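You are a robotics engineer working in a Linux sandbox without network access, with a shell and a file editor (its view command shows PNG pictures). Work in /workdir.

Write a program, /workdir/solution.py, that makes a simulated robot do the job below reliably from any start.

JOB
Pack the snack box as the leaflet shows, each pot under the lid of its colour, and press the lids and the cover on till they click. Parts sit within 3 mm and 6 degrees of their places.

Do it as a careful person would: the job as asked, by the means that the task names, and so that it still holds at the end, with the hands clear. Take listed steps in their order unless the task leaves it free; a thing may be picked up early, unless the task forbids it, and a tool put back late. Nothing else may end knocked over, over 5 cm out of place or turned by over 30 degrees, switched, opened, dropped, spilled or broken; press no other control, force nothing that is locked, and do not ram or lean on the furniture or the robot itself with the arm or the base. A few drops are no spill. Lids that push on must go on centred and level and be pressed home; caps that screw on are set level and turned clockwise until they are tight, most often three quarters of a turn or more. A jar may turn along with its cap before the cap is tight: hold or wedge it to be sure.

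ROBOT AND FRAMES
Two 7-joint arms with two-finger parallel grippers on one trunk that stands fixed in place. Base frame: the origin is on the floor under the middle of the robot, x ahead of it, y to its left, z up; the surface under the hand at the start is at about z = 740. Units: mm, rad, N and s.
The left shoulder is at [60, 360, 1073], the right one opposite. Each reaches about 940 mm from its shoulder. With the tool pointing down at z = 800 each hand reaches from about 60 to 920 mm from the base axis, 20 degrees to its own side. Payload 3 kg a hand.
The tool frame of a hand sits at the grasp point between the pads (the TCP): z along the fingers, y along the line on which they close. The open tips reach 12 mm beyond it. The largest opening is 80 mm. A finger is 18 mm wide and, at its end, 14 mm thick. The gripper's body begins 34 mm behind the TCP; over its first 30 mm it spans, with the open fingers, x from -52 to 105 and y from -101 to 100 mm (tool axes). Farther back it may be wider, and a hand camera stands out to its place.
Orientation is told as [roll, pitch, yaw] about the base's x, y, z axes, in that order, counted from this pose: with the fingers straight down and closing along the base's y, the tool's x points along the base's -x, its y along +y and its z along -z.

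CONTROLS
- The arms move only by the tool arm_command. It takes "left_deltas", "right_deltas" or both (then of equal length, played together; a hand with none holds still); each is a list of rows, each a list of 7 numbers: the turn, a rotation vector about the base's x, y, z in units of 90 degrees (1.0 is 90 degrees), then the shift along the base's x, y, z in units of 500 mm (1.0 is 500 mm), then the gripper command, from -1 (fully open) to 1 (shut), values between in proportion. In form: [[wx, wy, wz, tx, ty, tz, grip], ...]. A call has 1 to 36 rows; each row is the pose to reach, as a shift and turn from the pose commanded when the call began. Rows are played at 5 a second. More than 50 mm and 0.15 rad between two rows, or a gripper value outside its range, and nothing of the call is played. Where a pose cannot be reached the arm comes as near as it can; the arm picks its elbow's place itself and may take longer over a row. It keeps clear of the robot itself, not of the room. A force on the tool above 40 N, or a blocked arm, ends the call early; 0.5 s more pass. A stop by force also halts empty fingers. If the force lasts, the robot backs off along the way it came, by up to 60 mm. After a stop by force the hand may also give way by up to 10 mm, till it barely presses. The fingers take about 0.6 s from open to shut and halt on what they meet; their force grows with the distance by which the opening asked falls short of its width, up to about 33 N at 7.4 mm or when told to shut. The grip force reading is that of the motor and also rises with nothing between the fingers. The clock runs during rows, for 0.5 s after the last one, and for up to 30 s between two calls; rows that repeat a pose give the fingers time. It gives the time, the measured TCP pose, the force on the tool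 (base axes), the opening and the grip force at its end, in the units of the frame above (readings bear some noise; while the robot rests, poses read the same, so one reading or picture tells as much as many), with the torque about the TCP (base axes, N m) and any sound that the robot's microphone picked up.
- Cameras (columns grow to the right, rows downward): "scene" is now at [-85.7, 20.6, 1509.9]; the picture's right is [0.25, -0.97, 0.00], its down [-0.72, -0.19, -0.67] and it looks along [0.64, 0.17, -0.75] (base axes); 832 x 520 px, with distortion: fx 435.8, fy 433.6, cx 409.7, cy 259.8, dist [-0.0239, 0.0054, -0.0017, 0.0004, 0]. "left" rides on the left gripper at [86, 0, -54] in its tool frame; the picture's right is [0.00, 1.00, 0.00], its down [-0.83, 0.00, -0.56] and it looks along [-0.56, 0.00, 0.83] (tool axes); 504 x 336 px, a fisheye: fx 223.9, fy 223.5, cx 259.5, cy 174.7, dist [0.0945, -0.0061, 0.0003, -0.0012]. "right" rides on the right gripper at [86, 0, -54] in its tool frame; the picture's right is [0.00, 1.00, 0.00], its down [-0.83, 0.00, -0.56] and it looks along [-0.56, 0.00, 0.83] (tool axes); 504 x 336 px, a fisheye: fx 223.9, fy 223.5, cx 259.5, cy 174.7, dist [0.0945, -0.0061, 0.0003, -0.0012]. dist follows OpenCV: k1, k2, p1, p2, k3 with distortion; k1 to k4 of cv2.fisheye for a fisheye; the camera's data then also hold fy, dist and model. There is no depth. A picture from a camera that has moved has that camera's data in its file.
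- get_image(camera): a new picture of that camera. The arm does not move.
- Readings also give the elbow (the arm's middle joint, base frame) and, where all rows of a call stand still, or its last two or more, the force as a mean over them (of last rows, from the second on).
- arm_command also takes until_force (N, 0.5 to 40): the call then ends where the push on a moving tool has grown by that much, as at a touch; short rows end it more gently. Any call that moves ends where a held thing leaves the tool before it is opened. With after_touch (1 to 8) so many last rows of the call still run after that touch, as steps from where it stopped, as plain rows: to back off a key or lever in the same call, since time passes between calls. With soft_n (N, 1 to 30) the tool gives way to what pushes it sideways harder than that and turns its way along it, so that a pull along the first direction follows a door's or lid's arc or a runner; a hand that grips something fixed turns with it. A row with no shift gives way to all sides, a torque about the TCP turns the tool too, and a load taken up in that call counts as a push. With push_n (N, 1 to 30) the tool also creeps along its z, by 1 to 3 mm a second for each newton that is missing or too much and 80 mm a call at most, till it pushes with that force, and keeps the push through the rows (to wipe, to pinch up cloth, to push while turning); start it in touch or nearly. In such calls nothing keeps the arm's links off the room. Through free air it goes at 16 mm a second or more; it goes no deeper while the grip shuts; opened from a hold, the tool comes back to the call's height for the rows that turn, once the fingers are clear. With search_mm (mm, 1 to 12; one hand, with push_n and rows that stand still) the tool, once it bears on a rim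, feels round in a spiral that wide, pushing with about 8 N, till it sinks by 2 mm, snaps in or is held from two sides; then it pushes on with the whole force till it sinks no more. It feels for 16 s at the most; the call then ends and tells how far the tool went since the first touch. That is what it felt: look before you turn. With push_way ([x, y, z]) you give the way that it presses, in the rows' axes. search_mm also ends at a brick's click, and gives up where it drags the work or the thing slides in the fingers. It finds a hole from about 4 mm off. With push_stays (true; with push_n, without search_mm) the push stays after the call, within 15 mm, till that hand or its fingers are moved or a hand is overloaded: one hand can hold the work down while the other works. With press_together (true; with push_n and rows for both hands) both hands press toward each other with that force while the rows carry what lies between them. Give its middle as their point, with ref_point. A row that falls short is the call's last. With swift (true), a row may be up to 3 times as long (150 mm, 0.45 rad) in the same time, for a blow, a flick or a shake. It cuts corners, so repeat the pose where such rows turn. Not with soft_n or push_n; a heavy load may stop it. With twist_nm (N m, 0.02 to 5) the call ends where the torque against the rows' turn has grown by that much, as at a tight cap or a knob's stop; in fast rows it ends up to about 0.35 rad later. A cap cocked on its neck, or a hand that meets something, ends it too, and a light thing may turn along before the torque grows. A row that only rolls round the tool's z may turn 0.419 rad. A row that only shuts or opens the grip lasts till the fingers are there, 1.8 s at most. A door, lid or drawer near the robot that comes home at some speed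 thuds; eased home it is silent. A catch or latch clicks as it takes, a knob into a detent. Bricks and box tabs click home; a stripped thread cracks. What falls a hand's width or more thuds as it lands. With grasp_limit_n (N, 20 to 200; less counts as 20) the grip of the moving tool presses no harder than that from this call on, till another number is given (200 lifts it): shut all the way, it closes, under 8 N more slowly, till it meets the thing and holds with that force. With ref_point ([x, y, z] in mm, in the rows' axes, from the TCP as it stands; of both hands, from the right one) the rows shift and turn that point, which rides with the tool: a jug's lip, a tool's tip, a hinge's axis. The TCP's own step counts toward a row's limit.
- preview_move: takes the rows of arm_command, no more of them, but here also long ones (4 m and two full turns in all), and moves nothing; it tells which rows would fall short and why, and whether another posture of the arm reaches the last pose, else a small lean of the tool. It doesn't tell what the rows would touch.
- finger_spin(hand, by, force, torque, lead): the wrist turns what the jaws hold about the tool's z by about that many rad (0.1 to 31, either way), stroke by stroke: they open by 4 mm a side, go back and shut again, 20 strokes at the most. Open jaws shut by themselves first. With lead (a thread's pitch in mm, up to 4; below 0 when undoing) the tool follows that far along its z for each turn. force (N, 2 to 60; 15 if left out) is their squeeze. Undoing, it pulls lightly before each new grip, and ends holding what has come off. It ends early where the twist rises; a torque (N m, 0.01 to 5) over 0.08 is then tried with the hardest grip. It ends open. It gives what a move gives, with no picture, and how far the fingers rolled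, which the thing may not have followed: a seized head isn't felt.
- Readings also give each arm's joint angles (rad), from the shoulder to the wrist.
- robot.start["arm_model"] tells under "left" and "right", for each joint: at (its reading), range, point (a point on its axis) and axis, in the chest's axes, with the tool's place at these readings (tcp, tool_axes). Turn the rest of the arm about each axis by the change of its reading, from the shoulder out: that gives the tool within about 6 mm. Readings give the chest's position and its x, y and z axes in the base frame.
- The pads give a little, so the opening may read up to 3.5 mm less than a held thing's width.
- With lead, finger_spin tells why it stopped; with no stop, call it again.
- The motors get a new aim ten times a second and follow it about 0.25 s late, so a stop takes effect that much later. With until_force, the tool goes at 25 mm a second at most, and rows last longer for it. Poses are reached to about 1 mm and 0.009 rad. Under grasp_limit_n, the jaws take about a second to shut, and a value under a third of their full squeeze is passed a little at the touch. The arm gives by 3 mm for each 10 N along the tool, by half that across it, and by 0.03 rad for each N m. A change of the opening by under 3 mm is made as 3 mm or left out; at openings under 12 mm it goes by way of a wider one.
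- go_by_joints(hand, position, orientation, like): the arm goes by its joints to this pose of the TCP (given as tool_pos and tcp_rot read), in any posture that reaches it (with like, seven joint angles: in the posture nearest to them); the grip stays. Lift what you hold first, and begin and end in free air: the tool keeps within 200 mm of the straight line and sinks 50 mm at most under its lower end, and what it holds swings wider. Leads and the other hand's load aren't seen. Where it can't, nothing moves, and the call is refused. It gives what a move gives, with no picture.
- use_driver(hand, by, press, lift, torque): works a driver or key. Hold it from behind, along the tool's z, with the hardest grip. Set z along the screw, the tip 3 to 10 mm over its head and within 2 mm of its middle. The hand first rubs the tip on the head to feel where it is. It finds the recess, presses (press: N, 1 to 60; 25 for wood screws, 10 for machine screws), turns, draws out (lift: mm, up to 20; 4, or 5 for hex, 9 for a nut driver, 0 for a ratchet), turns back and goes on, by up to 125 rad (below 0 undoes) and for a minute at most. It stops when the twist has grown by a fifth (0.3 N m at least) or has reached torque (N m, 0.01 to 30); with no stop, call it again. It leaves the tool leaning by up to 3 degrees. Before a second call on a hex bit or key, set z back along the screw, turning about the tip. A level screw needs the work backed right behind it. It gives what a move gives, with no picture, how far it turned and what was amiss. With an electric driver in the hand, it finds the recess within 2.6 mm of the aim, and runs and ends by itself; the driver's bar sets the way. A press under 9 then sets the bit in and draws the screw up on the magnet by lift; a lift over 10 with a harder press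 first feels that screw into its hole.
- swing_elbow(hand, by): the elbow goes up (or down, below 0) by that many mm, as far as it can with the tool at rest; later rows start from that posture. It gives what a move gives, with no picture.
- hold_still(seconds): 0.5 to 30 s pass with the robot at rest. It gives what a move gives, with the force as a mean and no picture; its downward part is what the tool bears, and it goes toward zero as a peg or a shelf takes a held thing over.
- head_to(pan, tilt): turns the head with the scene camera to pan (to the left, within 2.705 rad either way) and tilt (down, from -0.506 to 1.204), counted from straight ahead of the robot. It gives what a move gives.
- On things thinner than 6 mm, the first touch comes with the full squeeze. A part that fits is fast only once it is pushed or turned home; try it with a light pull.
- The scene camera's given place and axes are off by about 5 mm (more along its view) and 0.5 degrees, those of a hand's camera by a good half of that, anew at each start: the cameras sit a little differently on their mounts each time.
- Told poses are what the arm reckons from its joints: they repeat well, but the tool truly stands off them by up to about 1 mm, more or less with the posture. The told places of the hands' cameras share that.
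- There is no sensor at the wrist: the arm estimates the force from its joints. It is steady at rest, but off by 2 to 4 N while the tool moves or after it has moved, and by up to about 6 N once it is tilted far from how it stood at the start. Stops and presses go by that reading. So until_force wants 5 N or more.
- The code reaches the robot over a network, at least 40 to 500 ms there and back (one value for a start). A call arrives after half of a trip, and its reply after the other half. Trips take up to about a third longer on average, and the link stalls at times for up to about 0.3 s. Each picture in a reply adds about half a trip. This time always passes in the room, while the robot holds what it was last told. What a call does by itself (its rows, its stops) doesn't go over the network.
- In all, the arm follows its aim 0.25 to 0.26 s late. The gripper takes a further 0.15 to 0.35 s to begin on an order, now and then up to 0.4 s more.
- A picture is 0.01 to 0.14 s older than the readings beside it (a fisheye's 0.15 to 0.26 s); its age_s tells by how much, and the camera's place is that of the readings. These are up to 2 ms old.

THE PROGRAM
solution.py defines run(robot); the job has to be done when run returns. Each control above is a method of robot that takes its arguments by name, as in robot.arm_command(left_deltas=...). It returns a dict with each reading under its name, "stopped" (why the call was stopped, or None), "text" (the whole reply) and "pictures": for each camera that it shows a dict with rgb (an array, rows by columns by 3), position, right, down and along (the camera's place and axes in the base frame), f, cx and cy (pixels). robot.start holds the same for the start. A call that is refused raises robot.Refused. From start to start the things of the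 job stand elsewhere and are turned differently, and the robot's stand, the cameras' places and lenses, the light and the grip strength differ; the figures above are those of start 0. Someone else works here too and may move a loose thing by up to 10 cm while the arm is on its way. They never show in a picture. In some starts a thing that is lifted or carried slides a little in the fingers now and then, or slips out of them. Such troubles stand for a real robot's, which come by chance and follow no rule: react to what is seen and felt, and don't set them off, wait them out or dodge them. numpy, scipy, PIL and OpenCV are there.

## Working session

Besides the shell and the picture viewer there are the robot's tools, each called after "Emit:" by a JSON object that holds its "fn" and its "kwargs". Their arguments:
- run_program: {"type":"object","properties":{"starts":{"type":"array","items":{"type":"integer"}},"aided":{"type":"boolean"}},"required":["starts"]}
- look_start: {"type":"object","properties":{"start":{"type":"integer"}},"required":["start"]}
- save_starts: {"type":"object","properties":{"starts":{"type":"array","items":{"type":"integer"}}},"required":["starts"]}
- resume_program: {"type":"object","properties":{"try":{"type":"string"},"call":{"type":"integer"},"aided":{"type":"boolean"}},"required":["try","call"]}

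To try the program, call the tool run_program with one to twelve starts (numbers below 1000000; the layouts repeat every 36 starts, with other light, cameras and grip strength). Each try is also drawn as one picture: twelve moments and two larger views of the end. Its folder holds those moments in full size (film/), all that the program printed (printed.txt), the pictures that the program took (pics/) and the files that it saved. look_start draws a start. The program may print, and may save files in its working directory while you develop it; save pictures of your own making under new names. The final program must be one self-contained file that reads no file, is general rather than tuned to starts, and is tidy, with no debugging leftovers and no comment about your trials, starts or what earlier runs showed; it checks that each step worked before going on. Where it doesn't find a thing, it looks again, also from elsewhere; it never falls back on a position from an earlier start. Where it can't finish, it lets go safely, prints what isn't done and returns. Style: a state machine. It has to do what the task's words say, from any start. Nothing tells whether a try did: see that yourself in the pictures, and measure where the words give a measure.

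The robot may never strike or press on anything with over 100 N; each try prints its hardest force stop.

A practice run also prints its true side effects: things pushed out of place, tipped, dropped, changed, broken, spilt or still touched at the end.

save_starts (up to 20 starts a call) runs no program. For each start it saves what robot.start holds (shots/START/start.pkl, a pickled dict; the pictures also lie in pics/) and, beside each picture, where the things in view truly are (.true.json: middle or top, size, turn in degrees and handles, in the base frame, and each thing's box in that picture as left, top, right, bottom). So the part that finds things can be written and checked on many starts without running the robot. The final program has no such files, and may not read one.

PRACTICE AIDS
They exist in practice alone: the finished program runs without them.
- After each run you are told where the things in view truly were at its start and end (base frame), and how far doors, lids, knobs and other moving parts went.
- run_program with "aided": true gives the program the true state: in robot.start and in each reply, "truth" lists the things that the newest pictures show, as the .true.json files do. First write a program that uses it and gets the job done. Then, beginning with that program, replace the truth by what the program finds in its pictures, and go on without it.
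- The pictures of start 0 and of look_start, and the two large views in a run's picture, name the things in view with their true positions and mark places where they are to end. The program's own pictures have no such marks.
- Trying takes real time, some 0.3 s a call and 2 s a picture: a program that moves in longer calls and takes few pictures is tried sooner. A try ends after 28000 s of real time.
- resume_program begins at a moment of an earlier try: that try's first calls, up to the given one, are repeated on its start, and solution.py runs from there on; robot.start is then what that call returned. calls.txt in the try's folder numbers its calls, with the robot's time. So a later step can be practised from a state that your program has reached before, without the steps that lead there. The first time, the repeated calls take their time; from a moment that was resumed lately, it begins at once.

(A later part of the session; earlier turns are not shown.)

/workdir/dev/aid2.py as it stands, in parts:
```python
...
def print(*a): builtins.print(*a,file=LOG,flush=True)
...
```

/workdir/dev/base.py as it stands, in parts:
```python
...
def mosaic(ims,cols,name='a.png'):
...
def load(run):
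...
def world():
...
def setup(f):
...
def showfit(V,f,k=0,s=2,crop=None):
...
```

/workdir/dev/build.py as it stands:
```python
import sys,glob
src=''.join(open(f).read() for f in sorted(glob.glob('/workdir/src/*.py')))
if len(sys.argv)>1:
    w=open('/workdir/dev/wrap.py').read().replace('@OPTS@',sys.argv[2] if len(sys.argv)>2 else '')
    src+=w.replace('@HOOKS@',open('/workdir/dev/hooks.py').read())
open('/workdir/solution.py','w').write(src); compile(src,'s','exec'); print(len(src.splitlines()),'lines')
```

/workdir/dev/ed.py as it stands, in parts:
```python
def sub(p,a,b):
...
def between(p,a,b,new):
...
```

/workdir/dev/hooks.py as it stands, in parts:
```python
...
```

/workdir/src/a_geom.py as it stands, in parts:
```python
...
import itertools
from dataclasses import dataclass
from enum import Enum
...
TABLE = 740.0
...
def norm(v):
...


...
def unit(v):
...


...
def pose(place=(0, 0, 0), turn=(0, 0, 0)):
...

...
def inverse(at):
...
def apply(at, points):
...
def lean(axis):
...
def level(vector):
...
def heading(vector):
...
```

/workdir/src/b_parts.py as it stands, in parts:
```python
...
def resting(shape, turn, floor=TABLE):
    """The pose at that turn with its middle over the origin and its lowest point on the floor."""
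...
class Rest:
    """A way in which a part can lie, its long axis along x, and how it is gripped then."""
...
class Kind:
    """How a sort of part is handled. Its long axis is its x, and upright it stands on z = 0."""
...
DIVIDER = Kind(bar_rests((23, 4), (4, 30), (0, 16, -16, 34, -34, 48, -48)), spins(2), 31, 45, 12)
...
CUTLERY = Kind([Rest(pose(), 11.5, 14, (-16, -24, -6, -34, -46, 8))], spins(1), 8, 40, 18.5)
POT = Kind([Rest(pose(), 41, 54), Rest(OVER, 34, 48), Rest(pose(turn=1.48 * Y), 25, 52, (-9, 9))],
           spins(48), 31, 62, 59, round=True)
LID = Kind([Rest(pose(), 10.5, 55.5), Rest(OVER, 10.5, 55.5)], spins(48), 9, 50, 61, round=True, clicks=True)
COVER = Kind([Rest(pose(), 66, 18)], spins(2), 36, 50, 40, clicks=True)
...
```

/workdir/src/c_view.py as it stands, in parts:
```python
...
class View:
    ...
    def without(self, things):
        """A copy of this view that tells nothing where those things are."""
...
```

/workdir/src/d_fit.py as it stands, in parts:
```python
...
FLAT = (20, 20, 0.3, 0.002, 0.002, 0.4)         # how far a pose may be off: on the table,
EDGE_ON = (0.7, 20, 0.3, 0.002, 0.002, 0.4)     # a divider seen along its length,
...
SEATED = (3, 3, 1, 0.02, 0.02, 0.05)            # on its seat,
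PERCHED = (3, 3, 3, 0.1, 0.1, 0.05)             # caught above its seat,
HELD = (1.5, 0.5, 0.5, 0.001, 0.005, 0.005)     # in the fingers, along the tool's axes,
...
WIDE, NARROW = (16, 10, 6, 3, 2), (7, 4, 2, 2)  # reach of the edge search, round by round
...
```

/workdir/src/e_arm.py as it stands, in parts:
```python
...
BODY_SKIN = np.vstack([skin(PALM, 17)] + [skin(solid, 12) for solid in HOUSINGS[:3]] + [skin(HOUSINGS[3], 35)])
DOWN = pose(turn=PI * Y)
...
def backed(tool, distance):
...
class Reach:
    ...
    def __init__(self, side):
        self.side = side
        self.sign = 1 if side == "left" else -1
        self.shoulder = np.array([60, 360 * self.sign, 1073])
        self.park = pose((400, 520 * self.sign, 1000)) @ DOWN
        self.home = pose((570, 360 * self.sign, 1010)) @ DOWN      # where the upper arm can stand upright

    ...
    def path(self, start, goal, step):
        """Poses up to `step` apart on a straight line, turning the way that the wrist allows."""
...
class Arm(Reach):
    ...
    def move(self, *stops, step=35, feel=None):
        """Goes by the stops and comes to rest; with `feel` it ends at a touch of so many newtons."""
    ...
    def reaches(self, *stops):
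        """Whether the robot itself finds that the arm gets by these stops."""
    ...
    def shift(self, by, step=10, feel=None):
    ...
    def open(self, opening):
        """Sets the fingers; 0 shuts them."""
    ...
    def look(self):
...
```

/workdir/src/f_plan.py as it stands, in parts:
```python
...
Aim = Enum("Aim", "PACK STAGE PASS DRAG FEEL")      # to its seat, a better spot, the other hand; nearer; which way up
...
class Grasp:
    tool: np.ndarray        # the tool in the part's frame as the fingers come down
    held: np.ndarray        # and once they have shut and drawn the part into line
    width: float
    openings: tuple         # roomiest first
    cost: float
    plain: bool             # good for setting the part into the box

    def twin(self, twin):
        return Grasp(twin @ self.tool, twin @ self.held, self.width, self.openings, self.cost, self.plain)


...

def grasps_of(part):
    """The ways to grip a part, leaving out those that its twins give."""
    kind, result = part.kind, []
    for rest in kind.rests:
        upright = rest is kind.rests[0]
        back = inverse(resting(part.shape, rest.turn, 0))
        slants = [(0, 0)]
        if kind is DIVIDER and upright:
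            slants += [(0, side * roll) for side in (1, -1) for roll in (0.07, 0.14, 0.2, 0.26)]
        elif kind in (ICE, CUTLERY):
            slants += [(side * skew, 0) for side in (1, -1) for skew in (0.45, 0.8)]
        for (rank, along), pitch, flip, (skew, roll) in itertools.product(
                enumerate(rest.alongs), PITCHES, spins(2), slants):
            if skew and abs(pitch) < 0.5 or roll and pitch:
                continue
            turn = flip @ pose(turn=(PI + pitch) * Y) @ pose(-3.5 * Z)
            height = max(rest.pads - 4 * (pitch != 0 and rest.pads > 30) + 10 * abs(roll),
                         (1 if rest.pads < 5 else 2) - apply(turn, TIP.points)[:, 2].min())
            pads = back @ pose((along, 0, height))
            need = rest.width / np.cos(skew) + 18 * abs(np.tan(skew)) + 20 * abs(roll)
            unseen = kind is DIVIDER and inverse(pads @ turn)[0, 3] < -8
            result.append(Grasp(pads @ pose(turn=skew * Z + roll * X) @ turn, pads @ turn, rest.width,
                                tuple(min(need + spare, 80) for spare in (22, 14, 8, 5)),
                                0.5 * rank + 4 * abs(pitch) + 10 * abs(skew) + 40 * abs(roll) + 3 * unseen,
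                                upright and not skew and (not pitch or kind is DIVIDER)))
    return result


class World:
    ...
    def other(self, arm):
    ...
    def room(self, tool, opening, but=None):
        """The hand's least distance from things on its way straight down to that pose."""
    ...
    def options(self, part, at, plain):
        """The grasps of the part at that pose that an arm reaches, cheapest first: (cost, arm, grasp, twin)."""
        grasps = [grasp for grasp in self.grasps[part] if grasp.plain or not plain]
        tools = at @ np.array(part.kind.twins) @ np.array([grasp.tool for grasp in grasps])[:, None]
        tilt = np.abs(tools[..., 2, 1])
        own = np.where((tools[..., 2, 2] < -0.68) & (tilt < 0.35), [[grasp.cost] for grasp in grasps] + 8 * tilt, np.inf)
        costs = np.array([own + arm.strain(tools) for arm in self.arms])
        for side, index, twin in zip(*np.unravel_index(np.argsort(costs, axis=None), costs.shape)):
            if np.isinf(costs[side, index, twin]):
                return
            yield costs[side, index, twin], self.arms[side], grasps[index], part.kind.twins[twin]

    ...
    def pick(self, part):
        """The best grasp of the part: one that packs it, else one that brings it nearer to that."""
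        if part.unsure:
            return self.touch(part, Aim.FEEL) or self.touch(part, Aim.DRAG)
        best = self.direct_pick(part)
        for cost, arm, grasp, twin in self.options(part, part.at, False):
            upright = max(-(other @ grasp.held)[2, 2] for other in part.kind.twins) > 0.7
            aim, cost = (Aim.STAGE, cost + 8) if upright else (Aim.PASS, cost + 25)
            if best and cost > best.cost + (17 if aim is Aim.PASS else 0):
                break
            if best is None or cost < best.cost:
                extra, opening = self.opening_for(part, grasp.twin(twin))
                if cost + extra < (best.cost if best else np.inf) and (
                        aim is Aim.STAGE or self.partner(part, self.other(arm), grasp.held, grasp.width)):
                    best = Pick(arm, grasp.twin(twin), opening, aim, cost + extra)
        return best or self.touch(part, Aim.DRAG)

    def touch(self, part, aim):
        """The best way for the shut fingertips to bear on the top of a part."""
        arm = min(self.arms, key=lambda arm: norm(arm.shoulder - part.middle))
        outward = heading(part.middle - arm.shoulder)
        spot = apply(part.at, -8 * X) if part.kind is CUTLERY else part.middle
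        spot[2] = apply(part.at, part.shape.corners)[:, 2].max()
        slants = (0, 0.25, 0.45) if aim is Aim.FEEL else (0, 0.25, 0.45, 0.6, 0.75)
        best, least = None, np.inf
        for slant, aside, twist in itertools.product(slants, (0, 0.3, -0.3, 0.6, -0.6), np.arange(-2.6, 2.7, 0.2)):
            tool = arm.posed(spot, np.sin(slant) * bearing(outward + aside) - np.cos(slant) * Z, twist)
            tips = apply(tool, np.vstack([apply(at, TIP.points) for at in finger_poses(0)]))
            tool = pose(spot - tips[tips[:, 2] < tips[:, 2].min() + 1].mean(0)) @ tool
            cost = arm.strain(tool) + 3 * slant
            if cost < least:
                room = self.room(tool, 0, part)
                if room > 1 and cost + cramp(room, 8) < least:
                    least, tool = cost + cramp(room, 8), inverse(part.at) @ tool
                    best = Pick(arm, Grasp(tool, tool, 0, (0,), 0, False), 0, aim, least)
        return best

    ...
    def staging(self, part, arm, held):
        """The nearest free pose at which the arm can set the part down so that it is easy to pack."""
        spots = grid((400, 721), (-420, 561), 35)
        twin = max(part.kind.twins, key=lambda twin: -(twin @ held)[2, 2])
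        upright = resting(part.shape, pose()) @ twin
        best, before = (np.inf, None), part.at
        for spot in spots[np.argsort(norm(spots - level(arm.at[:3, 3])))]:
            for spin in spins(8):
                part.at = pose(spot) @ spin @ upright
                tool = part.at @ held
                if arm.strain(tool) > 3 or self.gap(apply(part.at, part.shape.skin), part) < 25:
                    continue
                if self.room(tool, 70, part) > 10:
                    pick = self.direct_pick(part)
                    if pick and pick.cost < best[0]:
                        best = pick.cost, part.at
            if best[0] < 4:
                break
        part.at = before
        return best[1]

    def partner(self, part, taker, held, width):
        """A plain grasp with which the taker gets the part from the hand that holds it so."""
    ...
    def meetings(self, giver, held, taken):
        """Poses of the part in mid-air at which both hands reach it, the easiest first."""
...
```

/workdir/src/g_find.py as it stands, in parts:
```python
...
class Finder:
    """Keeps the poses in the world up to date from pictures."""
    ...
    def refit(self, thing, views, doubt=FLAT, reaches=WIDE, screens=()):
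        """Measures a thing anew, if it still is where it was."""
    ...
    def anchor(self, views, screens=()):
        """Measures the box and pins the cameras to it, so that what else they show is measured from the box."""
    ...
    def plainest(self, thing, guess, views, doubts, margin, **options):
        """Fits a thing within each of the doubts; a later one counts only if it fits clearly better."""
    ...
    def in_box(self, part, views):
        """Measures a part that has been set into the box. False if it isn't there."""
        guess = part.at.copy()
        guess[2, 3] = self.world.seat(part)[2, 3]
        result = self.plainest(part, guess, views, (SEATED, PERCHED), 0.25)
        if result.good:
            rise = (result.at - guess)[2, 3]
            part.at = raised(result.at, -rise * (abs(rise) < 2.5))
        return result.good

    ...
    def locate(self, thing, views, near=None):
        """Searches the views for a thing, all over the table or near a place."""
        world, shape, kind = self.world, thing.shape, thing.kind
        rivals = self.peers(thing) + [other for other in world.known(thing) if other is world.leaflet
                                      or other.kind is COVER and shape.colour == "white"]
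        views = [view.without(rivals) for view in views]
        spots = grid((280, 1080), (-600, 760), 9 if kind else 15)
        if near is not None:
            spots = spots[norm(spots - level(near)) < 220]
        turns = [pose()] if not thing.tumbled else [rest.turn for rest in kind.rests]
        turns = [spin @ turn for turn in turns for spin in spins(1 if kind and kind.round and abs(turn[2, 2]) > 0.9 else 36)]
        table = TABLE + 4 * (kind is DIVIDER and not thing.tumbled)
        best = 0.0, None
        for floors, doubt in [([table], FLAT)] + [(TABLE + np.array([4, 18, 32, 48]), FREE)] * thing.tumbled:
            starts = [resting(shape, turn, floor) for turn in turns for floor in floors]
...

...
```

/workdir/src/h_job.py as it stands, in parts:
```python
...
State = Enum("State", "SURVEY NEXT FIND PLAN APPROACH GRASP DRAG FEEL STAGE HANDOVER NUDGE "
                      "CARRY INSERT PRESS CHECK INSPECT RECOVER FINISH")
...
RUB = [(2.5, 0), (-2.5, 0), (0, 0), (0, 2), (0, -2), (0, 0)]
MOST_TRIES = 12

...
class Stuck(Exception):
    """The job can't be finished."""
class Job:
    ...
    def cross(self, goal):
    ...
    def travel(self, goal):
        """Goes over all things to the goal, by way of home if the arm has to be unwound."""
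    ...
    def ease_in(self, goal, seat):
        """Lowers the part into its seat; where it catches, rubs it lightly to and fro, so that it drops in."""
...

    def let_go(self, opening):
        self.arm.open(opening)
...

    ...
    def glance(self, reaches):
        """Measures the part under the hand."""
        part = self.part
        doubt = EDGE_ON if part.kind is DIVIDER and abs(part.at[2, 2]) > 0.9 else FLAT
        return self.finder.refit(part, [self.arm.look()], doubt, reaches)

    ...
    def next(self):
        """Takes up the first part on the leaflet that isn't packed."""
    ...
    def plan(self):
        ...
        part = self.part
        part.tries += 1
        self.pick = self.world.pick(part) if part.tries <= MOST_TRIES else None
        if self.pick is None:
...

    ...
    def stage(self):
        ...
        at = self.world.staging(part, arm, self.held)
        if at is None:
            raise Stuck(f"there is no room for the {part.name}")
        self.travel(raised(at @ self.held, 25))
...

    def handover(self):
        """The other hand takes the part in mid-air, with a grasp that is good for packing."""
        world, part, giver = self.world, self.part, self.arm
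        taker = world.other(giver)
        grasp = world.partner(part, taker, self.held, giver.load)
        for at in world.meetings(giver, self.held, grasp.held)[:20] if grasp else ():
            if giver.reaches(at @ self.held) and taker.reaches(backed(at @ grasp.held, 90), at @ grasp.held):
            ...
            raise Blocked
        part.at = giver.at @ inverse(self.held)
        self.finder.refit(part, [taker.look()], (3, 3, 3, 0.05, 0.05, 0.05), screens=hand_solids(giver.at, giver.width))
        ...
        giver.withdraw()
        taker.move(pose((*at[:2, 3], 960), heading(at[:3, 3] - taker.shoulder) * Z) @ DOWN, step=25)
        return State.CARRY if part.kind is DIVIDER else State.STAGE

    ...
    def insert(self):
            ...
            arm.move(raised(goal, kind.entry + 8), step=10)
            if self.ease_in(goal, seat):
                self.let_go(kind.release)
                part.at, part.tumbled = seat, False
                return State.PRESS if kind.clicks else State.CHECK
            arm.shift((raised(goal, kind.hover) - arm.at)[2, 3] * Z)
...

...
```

```bash
cd /workdir/dev; grep -A4 "^HANDOVER red" ../runs/022_start0/log.txt | cut -c1-200; grep -c "preview" ../runs/022_start0/log.txt; grep -B8 "^HANDOVER red" ../runs/022_start0/log.txt | grep pick;  grep "pick" ../runs/022_start12/log.txt | tail -1; cat > t7.py <<'E'
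exec(open('base.py').read())
import re
rows={'pot':[],'lid':[],'nud':[]}
for run in sorted(os.path.basename(p) for a in sys.argv[1:] for p in glob.glob(f'/workdir/runs/{a}_*')):
    V,F=load(run); F=[f for f in F if not f[6]]; W=world(); last=None; done=set()
    for i,f in enumerate(F):
        if not f[0].endswith(('pot','lid')) or f[7]['box'] is None: continue
        t=next(t for t in W.things if t.name==f[0]); off=(inverse(f[7]['box']@t.seat)@f[3])[:3,3]
        if len(f[1])==1 and norm(off[:2])<12:
            if off[2]>30: last=[t.name,t.name[-3:],f[5][0],np.zeros(2)]
            elif last and last[1]=='lid' and t.name.endswith('pot'): last[3]=off[:2]
            elif t.name.endswith('lid'): last=[t.name,'nud',f[5][0],np.zeros(2)]
        if len(f[1])==2 and last and last[0]==t.name and norm(off)<8:
            cam=last[2]; y=unit(level(cam[:3,0])); x=np.cross(y,-Z); e=f[7]['box'][:3,:2]@(off[:2]-last[3])
            rows[last[1]].append((e@x,e@y)); last=None
for k,v in rows.items(): v=np.array(v); print(k,len(v),'mean',v.mean(0).round(2),'sd',v.std(0).round(2))
E
python3 t7.py 017 021 022; python3 - <<'E'
exec(open('base.py').read())
ims=[]
V,F=load('022_start0')
fs=[f for f in F if f[0]=='fork' and not f[6] and len(f[1])==1]
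for f in (fs[0],fs[1],fs[2],fs[3]): ims.append(showfit(V,f,0,2,400))
V,F=load('022_start7')
ims+= [cv2.resize(np.clip(V[k].rgb,0,255).astype(np.uint8),(600,400))[:,100:500] for k in (-19,-20)]
mosaic(ims,3)
E
```

```text
HANDOVER red pot right #394 t800
    preview {}
    preview {'left hand would fall short': 'row 16 (row 16: the arm would meet the other arm; short by 82.0 mm and 0.0 rad; no clear posture reaches the last pose from here)'}
    preview {}
    preview {'left hand would fall short': 'row 15, 16 (row 15: the arm would meet the other arm; short by 15.0 mm and 0.052 rad; no clear posture reaches the last pose from here)'}
46
  pick STAGE right c12 lean41 slack206 open74 [-1.0 0.0 33.4]
pot 35 mean [-0.74 -0.14] sd [1.15 0.91]
lid 30 mean [-0.05  0.43] sd [1.01 0.84]
nud 18 mean [ 0.44 -0.5 ] sd [1.18 1.12]
```

View /workdir/v/a.png

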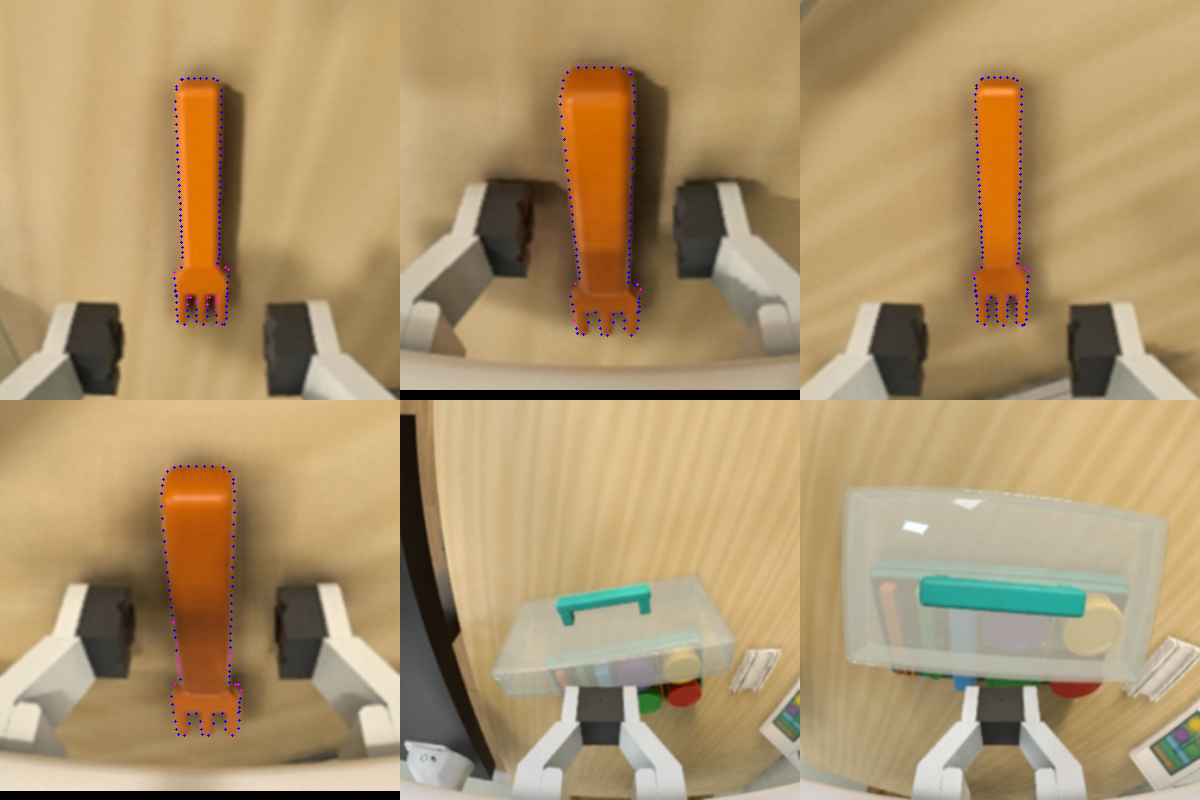

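```bash
cd /workdir; grep -B4 "RESULT yellow divider" runs/022_start3/log.txt | grep -v "^    #" | cut -c1-140; grep -B3 "RESULT yellow divider" runs/022_start12/log.txt | grep -v "^    #"| cut -c1-140;  cd dev; python3 - <<'E'
exec(open('base.py').read())
V,F=load('022_start3')
fs=[f for f in F if f[0]=='yellow divider' and not f[6] and len(f[1])==2]
f=fs[-2]; mosaic([showfit(V,f,k,2,500) for k in (0,1)],2)
E
```

```text
   fit box v[64, 65] s0.95 n363 moved [1.0 -1.5 -0.1] err [-0.7 -0.9 0.2] yaw 0.0 tilt 0/0 
   fit yellow divider v[64, 65] s0.94 n208 moved [-0.0 1.6 1.0] err [-0.8 1.8 1.1] yaw 0.1 tilt 0/0 
   fit yellow divider v[64, 65] s0.94 n208 moved [-0.0 1.7 1.1] err [-0.8 1.9 1.2] yaw 0.1 tilt 0/0 
  RESULT yellow divider False misfit 1.18 seen [3.4 -0.9 0.0] true [0.9 0.2 0.0] yaw 0 tilt 0
--
   fit box v[69, 70] s0.90 n442 moved [-0.2 -3.2 0.1] err [-1.5 -0.8 1.0] yaw -0.3 tilt 0/0 
   fit yellow divider v[69, 70] s0.82 n210 moved [-1.4 -0.8 0.0] err [-2.8 1.6 0.9] yaw -0.3 tilt 0/0 
   fit yellow divider v[69, 70] s0.82 n210 moved [-1.4 -0.8 0.0] err [-2.8 1.6 0.9] yaw -0.3 tilt 0/0 
  RESULT yellow divider True misfit 1.00 seen [2.9 -0.4 0.0] true [0.5 -0.7 0.0] yaw 0 tilt 0
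   fit box v[48, 49] s0.83 n390 moved [0.1 0.1 -0.1] err [1.6 -0.7 -0.1] yaw -0.2 tilt 0/0 
   fit yellow divider v[48, 49] s0.90 n204 moved [-1.5 1.7 -2.4] err [-0.9 -0.1 -2.2] yaw -0.5 tilt 1/0 
   fit yellow divider v[48, 49] s0.92 n212 moved [0.0 1.1 -1.4] err [0.5 -0.4 -1.3] yaw -0.4 tilt 0/0 
  RESULT yellow divider False misfit 0.63 seen [1.0 -2.0 0.0] true [-1.0 -0.3 0.0] yaw 0 tilt 0
--
   fit box v[53, 54] s0.92 n385 moved [0.1 -0.2 -0.2] err [-0.5 -0.7 0.0] yaw 0.3 tilt 0/0 
   fit yellow divider v[53, 54] s0.98 n212 moved [0.5 -0.4 -0.2] err [0.4 -0.5 0.1] yaw 0.4 tilt 0/0 
   fit yellow divider v[53, 54] s0.98 n212 moved [0.5 -0.5 -0.2] err [0.4 -0.5 0.1] yaw 0.4 tilt 0/0 
  RESULT yellow divider True misfit 0.19 seen [-0.4 0.4 -0.0] true [0.3 0.3 0.0] yaw 0 tilt 0
```

View /workdir/v/a.png

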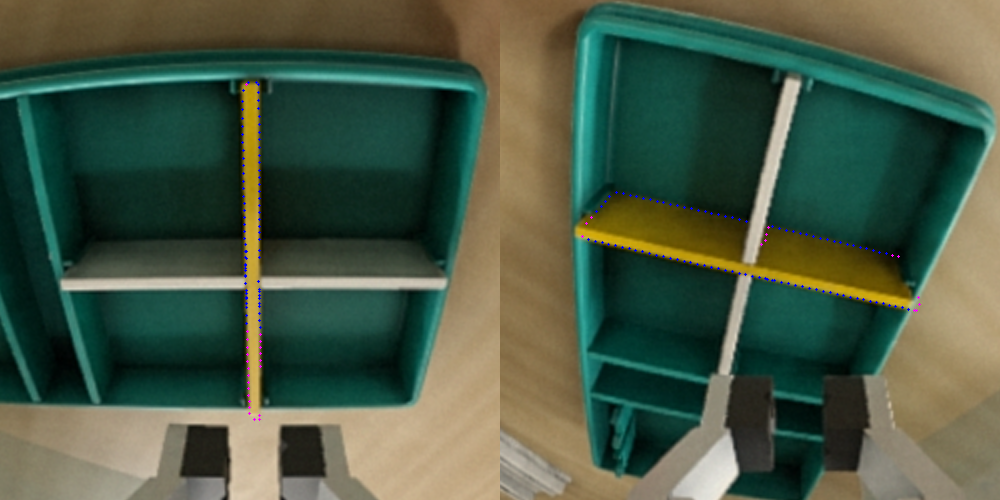

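```bash
cd /workdir && python3 - <<'E'
exec(open('/workdir/dev/ed.py').read())
A='src/e_arm.py'; J='src/h_job.py'; G='src/g_find.py'; P='src/f_plan.py'; B='src/b_parts.py'; D='src/d_fit.py'
sub(G,'''        guess = part.at.copy()
        guess[2, 3] = self.world.seat(part)[2, 3]
        result = self.plainest(part, guess, views, (SEATED, PERCHED), 0.25)''','''        guess = self.world.seat(part)
        doubts = SLOTTED if part.kind is DIVIDER else SEATED, PERCHED
        result = self.plainest(part, guess, views, doubts, 0.25, axes=guess[:3, :3])''')
sub(D,'''PERCHED = (''','''SLOTTED = (0.2, 3, 1, 0.02, 0.005, 0.02)        # between the walls,
PERCHED = (''')
sub(G,'''        views = [view.without(rivals) for view in views]''','''        views = [view.without([] if kind is COVER and thing.tumbled else rivals) for view in views]''')
sub(B,"POT = Kind([Rest(pose(), 41, 54),","POT = Kind([Rest(pose(), 41, 54, (0, 3)),")
sub(B,"LID = Kind([Rest(pose(), 10.5, 55.5),","LID = Kind([Rest(pose(), 10.5, 55.5, (0, 3)),")
sub(P,"(tilt < 0.35)","(tilt < 0.6)")
sub(P,'''            upright = max(-(other @ grasp.held)[2, 2] for other in part.kind.twins) > 0.7
''','''            upright = grasp.standing is not None
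''')
sub(P,'''    def twin(self, twin):
        return Grasp(twin @ self.tool, twin @ self.held, self.width, self.openings, self.cost, self.plain)
''','''    def twin(self, twin):
        return replace(self, tool=twin @ self.tool, held=twin @ self.held)
''')
sub('src/a_geom.py','import dataclass','import dataclass, replace')
sub(P,'''            upright = grasp.standing is not None
            aim, cost = (Aim.STAGE, cost + 8) if upright else''','''            aim, cost = (Aim.STAGE, cost + 8) if grasp.stands else''')
sub(P,'''    plain: bool             # good for setting the part into the box
''','''    plain: bool = False     # good for setting the part into the box
    stands: bool = False    # good for setting it upright on the table
''')
sub(P,'''                                upright and not skew and (not pitch or kind is DIVIDER)))''','''                                upright and not skew and (not pitch or kind is DIVIDER),
                                standing(part, pads @ turn) is not None))''')
sub(P,'''def grasps_of(part):''','''def standing(part, held):
    """The twin with which a hand that holds the part so can stand it on the table, or None."""
    twin = max(part.kind.twins, key=lambda twin: -(twin @ held)[2, 2])
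    tool = twin @ held
    return twin if tool[2, 2] < -0.7 and apply(tool, BODY_SKIN)[:, 2].min() > 6 else None


def grasps_of(part):''')
sub(P,"Grasp(tool, tool, 0, (0,), 0, False)","Grasp(tool, tool, 0, (0,), 0)")
sub(P,'''        twin = max(part.kind.twins, key=lambda twin: -(twin @ held)[2, 2])
        upright = resting(part.shape, pose()) @ twin
''','''        twin = standing(part, held)
        if twin is None:
            return None
        upright = resting(part.shape, pose()) @ twin
''')
sub(J,'''        if at is None:
            raise Stuck(f"there is no room for the {part.name}")''','''        if at is None:
            return State.HANDOVER''')
between(J,'''        for at in world.meetings(''','''        part.at = giver.at @ inverse(self.held)''','''        self.travel(pose((480, 0, 960), heading((420, 0, 0) - level(giver.shoulder)) * Z) @ DOWN)
        for at in world.meetings(giver, self.held, grasp.held)[:20] if grasp else ():
            goal = at @ grasp.held
            if giver.reaches(at @ self.held) and giver.move(at @ self.held, step=25) and taker.reaches(backed(goal, 90), goal):
                break
        else:
            raise Stuck(f"the {part.name} can't be turned upright")
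        taker.opening = grasp.openings[1]
        if not taker.move(backed(goal, 90), backed(goal, 40)):
            raise Blocked
''')
sub(J,'''        self.travel(pose((480, 0, 960), heading((420, 0, 0) - level(giver.shoulder)) * Z) @ DOWN)''','''        self.travel(giver.middle)''')
sub(J,'''        taker.move(pose((*at[:2, 3], 960), heading(at[:3, 3] - taker.shoulder) * Z) @ DOWN, step=25)''','''        taker.move(taker.middle, step=25)''')
sub(A,'''        self.home = ''','''        self.middle = pose((480, 0, 960), -0.7 * self.sign * Z) @ DOWN
        self.home = ''')
sub(J,'''        part.tries += 1
        self.pick = self.world.pick(part)''','''        part.tries += 1
        self.pick = self.world.pick(part)''')
sub(J,'''        world, part, giver = self.world, self.part, self.arm
        taker = world.other(giver)
        grasp = world.partner(part, taker, self.held, giver.load)''','''        world, part, giver = self.world, self.part, self.arm
        taker = world.other(giver)
        part.tries += 1
        grasp = world.partner(part, taker, self.held, giver.load) if part.tries <= MOST_TRIES else None''')
sub(J,"MOST_TRIES = 12","MOST_TRIES = 16")
# lid slides to the middle; anchor before a nudge
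sub(J,'''            if self.ease_in(goal, seat):
''','''            if self.ease_in(goal, seat):
                if kind is LID:
                    seat = self.centre(seat)
''')
sub(J,'''    def let_go(self, opening):''','''    def centre(self, seat):
        """Draws a pot to the middle of its cell by the lid that has been set on it."""
        middle = self.world.box.at @ self.part.seat
        self.arm.shift(level((middle - seat)[:3, 3]) + 1.5 * Z, step=1)
        return middle

    def let_go(self, opening):''')
sub(J,'''        part = self.part
        doubt = EDGE_ON if part.kind is DIVIDER and abs(part.at[2, 2]) > 0.9 else FLAT
        return self.finder.refit(part, [self.arm.look()], doubt, reaches)''','''        part, views = self.part, [self.arm.look()]
        if part.clicked and reaches is WIDE:
            self.finder.anchor(views)
        doubt = EDGE_ON if part.kind is DIVIDER and abs(part.at[2, 2]) > 0.9 else FLAT
        return self.finder.refit(part, views, doubt, reaches)''')
E
python3 dev/build.py dev; cd dev; time python3 plan36.py | grep -E "NONE|NOSPOT|PASS|DRAG|^[0-9]+ [0-9][0-9]s"|cut -c1-250; python3 - <<'E'
exec(open('base.py').read())
V,F=load('022_start7'); f=[f for f in F if f[0]=='cover' and not f[6]][-1]; W,t=setup(f)
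for p in W.parts[:-1]: p.packed=True
t.at=f[3]; t.tumbled=True; pk=W.pick(t); print(pk.aim,pk.cost)
Fi=Finder(W); print(Fi.locate(t,V[-19:-16],t.middle),t.at[:3,3],np.degrees(lean(t.at[:3,2])))
t.at=None; p=W.parts[-2]; p.clicked=True; pk=W.pick(p); print(pk.cost,pk.opening,W.room(p.at@pk.grasp.tool,pk.opening),pk.grasp.held[:3,3])
E
```

```text
1893 lines
0 22s spoon: DRAG l c7 ln43 sk0 x-20 sl14 rm24 | red pot: STAGE r c9 ln0 sk0 x-0 sl137 rm11 ->98 | green pot: STAGE r c11 ln15 sk0 x-0 sl24 rm11 ->154 | yellow pot: STAGE l c11 ln15 sk0 x0 sl29 rm11 ->184 | green lid: STAGE r c10 ln0 sk0 x0 sl28 rm11
5 7s spoon: DRAG l c8 ln43 sk0 x2 sl9 rm13 | red lid: STAGE r c9 ln0 sk0 x-0 sl116 rm11 ->139
Aim.PACK 3.2883751420840004
real	2m54.588s
user	2m54.661s
sys	0m0.094s
Traceback (most recent call last):
  File "<stdin>", line 5, in <module>
TypeError: 'NoneType' object is not subscriptable
```

```bash
cd /workdir; sed -i 's/apply(tool, BODY_SKIN)\[:, 2\].min() > 6/apply(tool, BODY_SKIN)[:, 2].min() > 2/' src/f_plan.py; grep -E "locate cover|^DRAG cover" runs/022_start7/log.txt | cut -c1-150; cd dev; python3 plan36.py 0 | cut -c1-80; python3 - <<'E'
exec(open('base.py').read())
V,F=load('022_start7'); f=[f for f in F if f[0]=='cover' and not f[6]][-1]; W,t=setup(f)
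for p in W.parts[:-1]: p.packed=True
print(f[1],len(V),V[-19].T['cover']['centre'],V[-19].T['cover']['tilt'],V[-1].T['cover']['centre'],V[-1].T['cover']['tilt'])
t.at=f[3]; t.tumbled=True; near=t.middle
Fi=Finder(W); s0=Fi.score
def sc(th,r,v):
    s=s0(th,r,v); print('  %.2f %.2f'%(s,r.support),r.count,r.at[:3,3].round(),'%.0f'%np.degrees(lean(r.at[:3,2])),'%.0f'%(apply(r.at,th.shape.corners)[:,2].min()-TABLE)) if s>0.3 else 0; return s
Fi.score=sc
print(Fi.locate(t,V[-19:-16],near))
mosaic([cv2.resize(np.clip(V[k].rgb,0,255).astype(np.uint8),(420,280)) for k in (-19,-18,-17)],3)
t.at=None; p=W.parts[-2]; p.clicked=True; pk=W.pick(p); print(pk.cost,pk.opening,W.room(p.at@pk.grasp.tool,pk.opening),pk.grasp.held[:3,3])
E
```

```text
   locate cover True  [0.75 0.75 0.70 0.75 0.71] err [0.7 -0.9 0.0] yaw 0.2 tilt 0/0 1s
   locate cover True tumbled [0.11 0.10 0.04 0.04 0.10 0.03 0.04 0.03 0.03 0.03 0.82 0.85 0.82 0.84 0.83 0.78 0.78 0.78 0.84 0.76] err [-2.9 7.7 20.8]
   locate cover True tumbled [0.19 0.19 0.20 0.19 0.06 0.11 0.06 0.12 0.04 0.04 0.85 0.85 0.85 0.85 0.85 0.85 0.85 0.50 0.85 0.85] err [-3.2 7.8 20.9]
DRAG cover left #711 t1550
   locate cover True tumbled [0.27 0.28 0.28 0.27 0.28 0.18 0.28 0.28 0.28 0.11 0.83 0.84 0.71 0.71 0.83 0.83 0.83 0.75 0.75 0.83] err [-2.9 7.5 21.3]
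   locate cover True tumbled [0.15 0.15 0.07 0.05 0.16 0.04 0.04 0.10 0.03 0.04 0.85 0.85 0.85 0.85 0.85 0.85 0.84 0.85 0.84 0.41] err [-2.8 7.6 21.5]
DRAG cover left #729 t1592
   locate cover True tumbled [0.22 0.21 0.21 0.21 0.21 0.21 0.23 0.22 0.22 0.24 0.83 0.84 0.83 0.83 0.82 0.83 0.82 0.83 0.83 0.84] err [-2.6 7.5 21.5]
   locate cover True tumbled [0.17 0.16 0.11 0.11 0.04 0.16 0.17 0.04 0.05 0.04 0.83 0.83 0.83 0.83 0.84 0.84 0.83 0.83 0.84 0.83] err [-2.3 8.1 21.5]
DRAG cover left #750 t1641
   locate cover False tumbled [0.26 0.26 0.26 0.22 0.22 0.18 0.26 0.26 0.16 0.26 0.35 0.37 0.37 0.38 0.38 0.36 0.21 0.38 0.29 0.38]  1s
   locate cover False tumbled [0.34 0.35 0.22 0.15 0.22 0.15 0.08 0.09 0.18 0.34 0.45 0.46 0.46 0.45 0.27 0.14 0.27 0.14 0.46 0.46]  2s
   locate cover False tumbled [0.30 0.30 0.34 0.26 0.25 0.35 0.05 0.04 0.16 0.16 0.36 0.33 0.34 0.35 0.36 0.21 0.32 0.22 0.17 0.05]  2s
0 21s spoon: DRAG l c7 ln43 sk0 x-20 sl14 rm24 | red pot: STAGE r c9 ln0 sk0 x-0
[219] 239 [451.0, 284.0, 808.0] 90 [451.0, 284.0, 808.0] 90
  0.35 0.47 394 [454. 288. 746.] 22 -25
  0.37 0.49 397 [451. 293. 744.] 18 -20
  0.37 0.51 396 [452. 290. 746.] 21 -22
  0.38 0.51 397 [451. 291. 746.] 19 -19
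  0.38 0.51 398 [455. 286. 748.] 26 -28
  0.36 0.49 389 [452. 288. 747.] 22 -22
  0.38 0.50 400 [454. 284. 748.] 26 -27
  0.38 0.52 388 [451. 290. 747.] 20 -20
False
2.5019398144563763 63.5 3.864607222344219 [-2.38006002 -1.82628429 14.        ]
```

View /workdir/v/a.png

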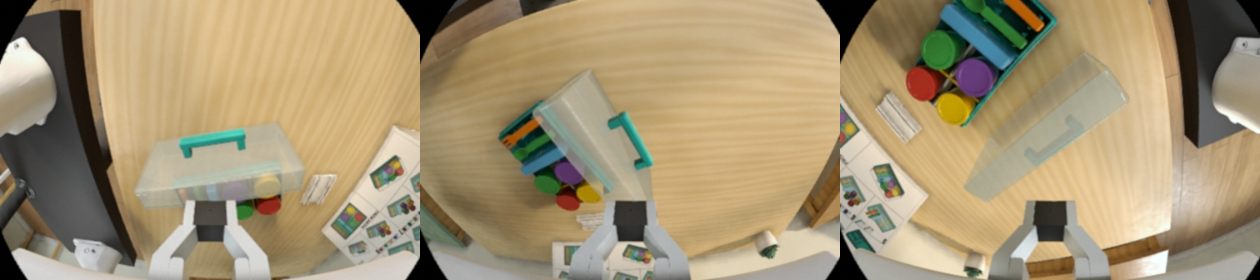

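```bash
cd /workdir; python3 dev/build.py dev
```

```text
1893 lines
```

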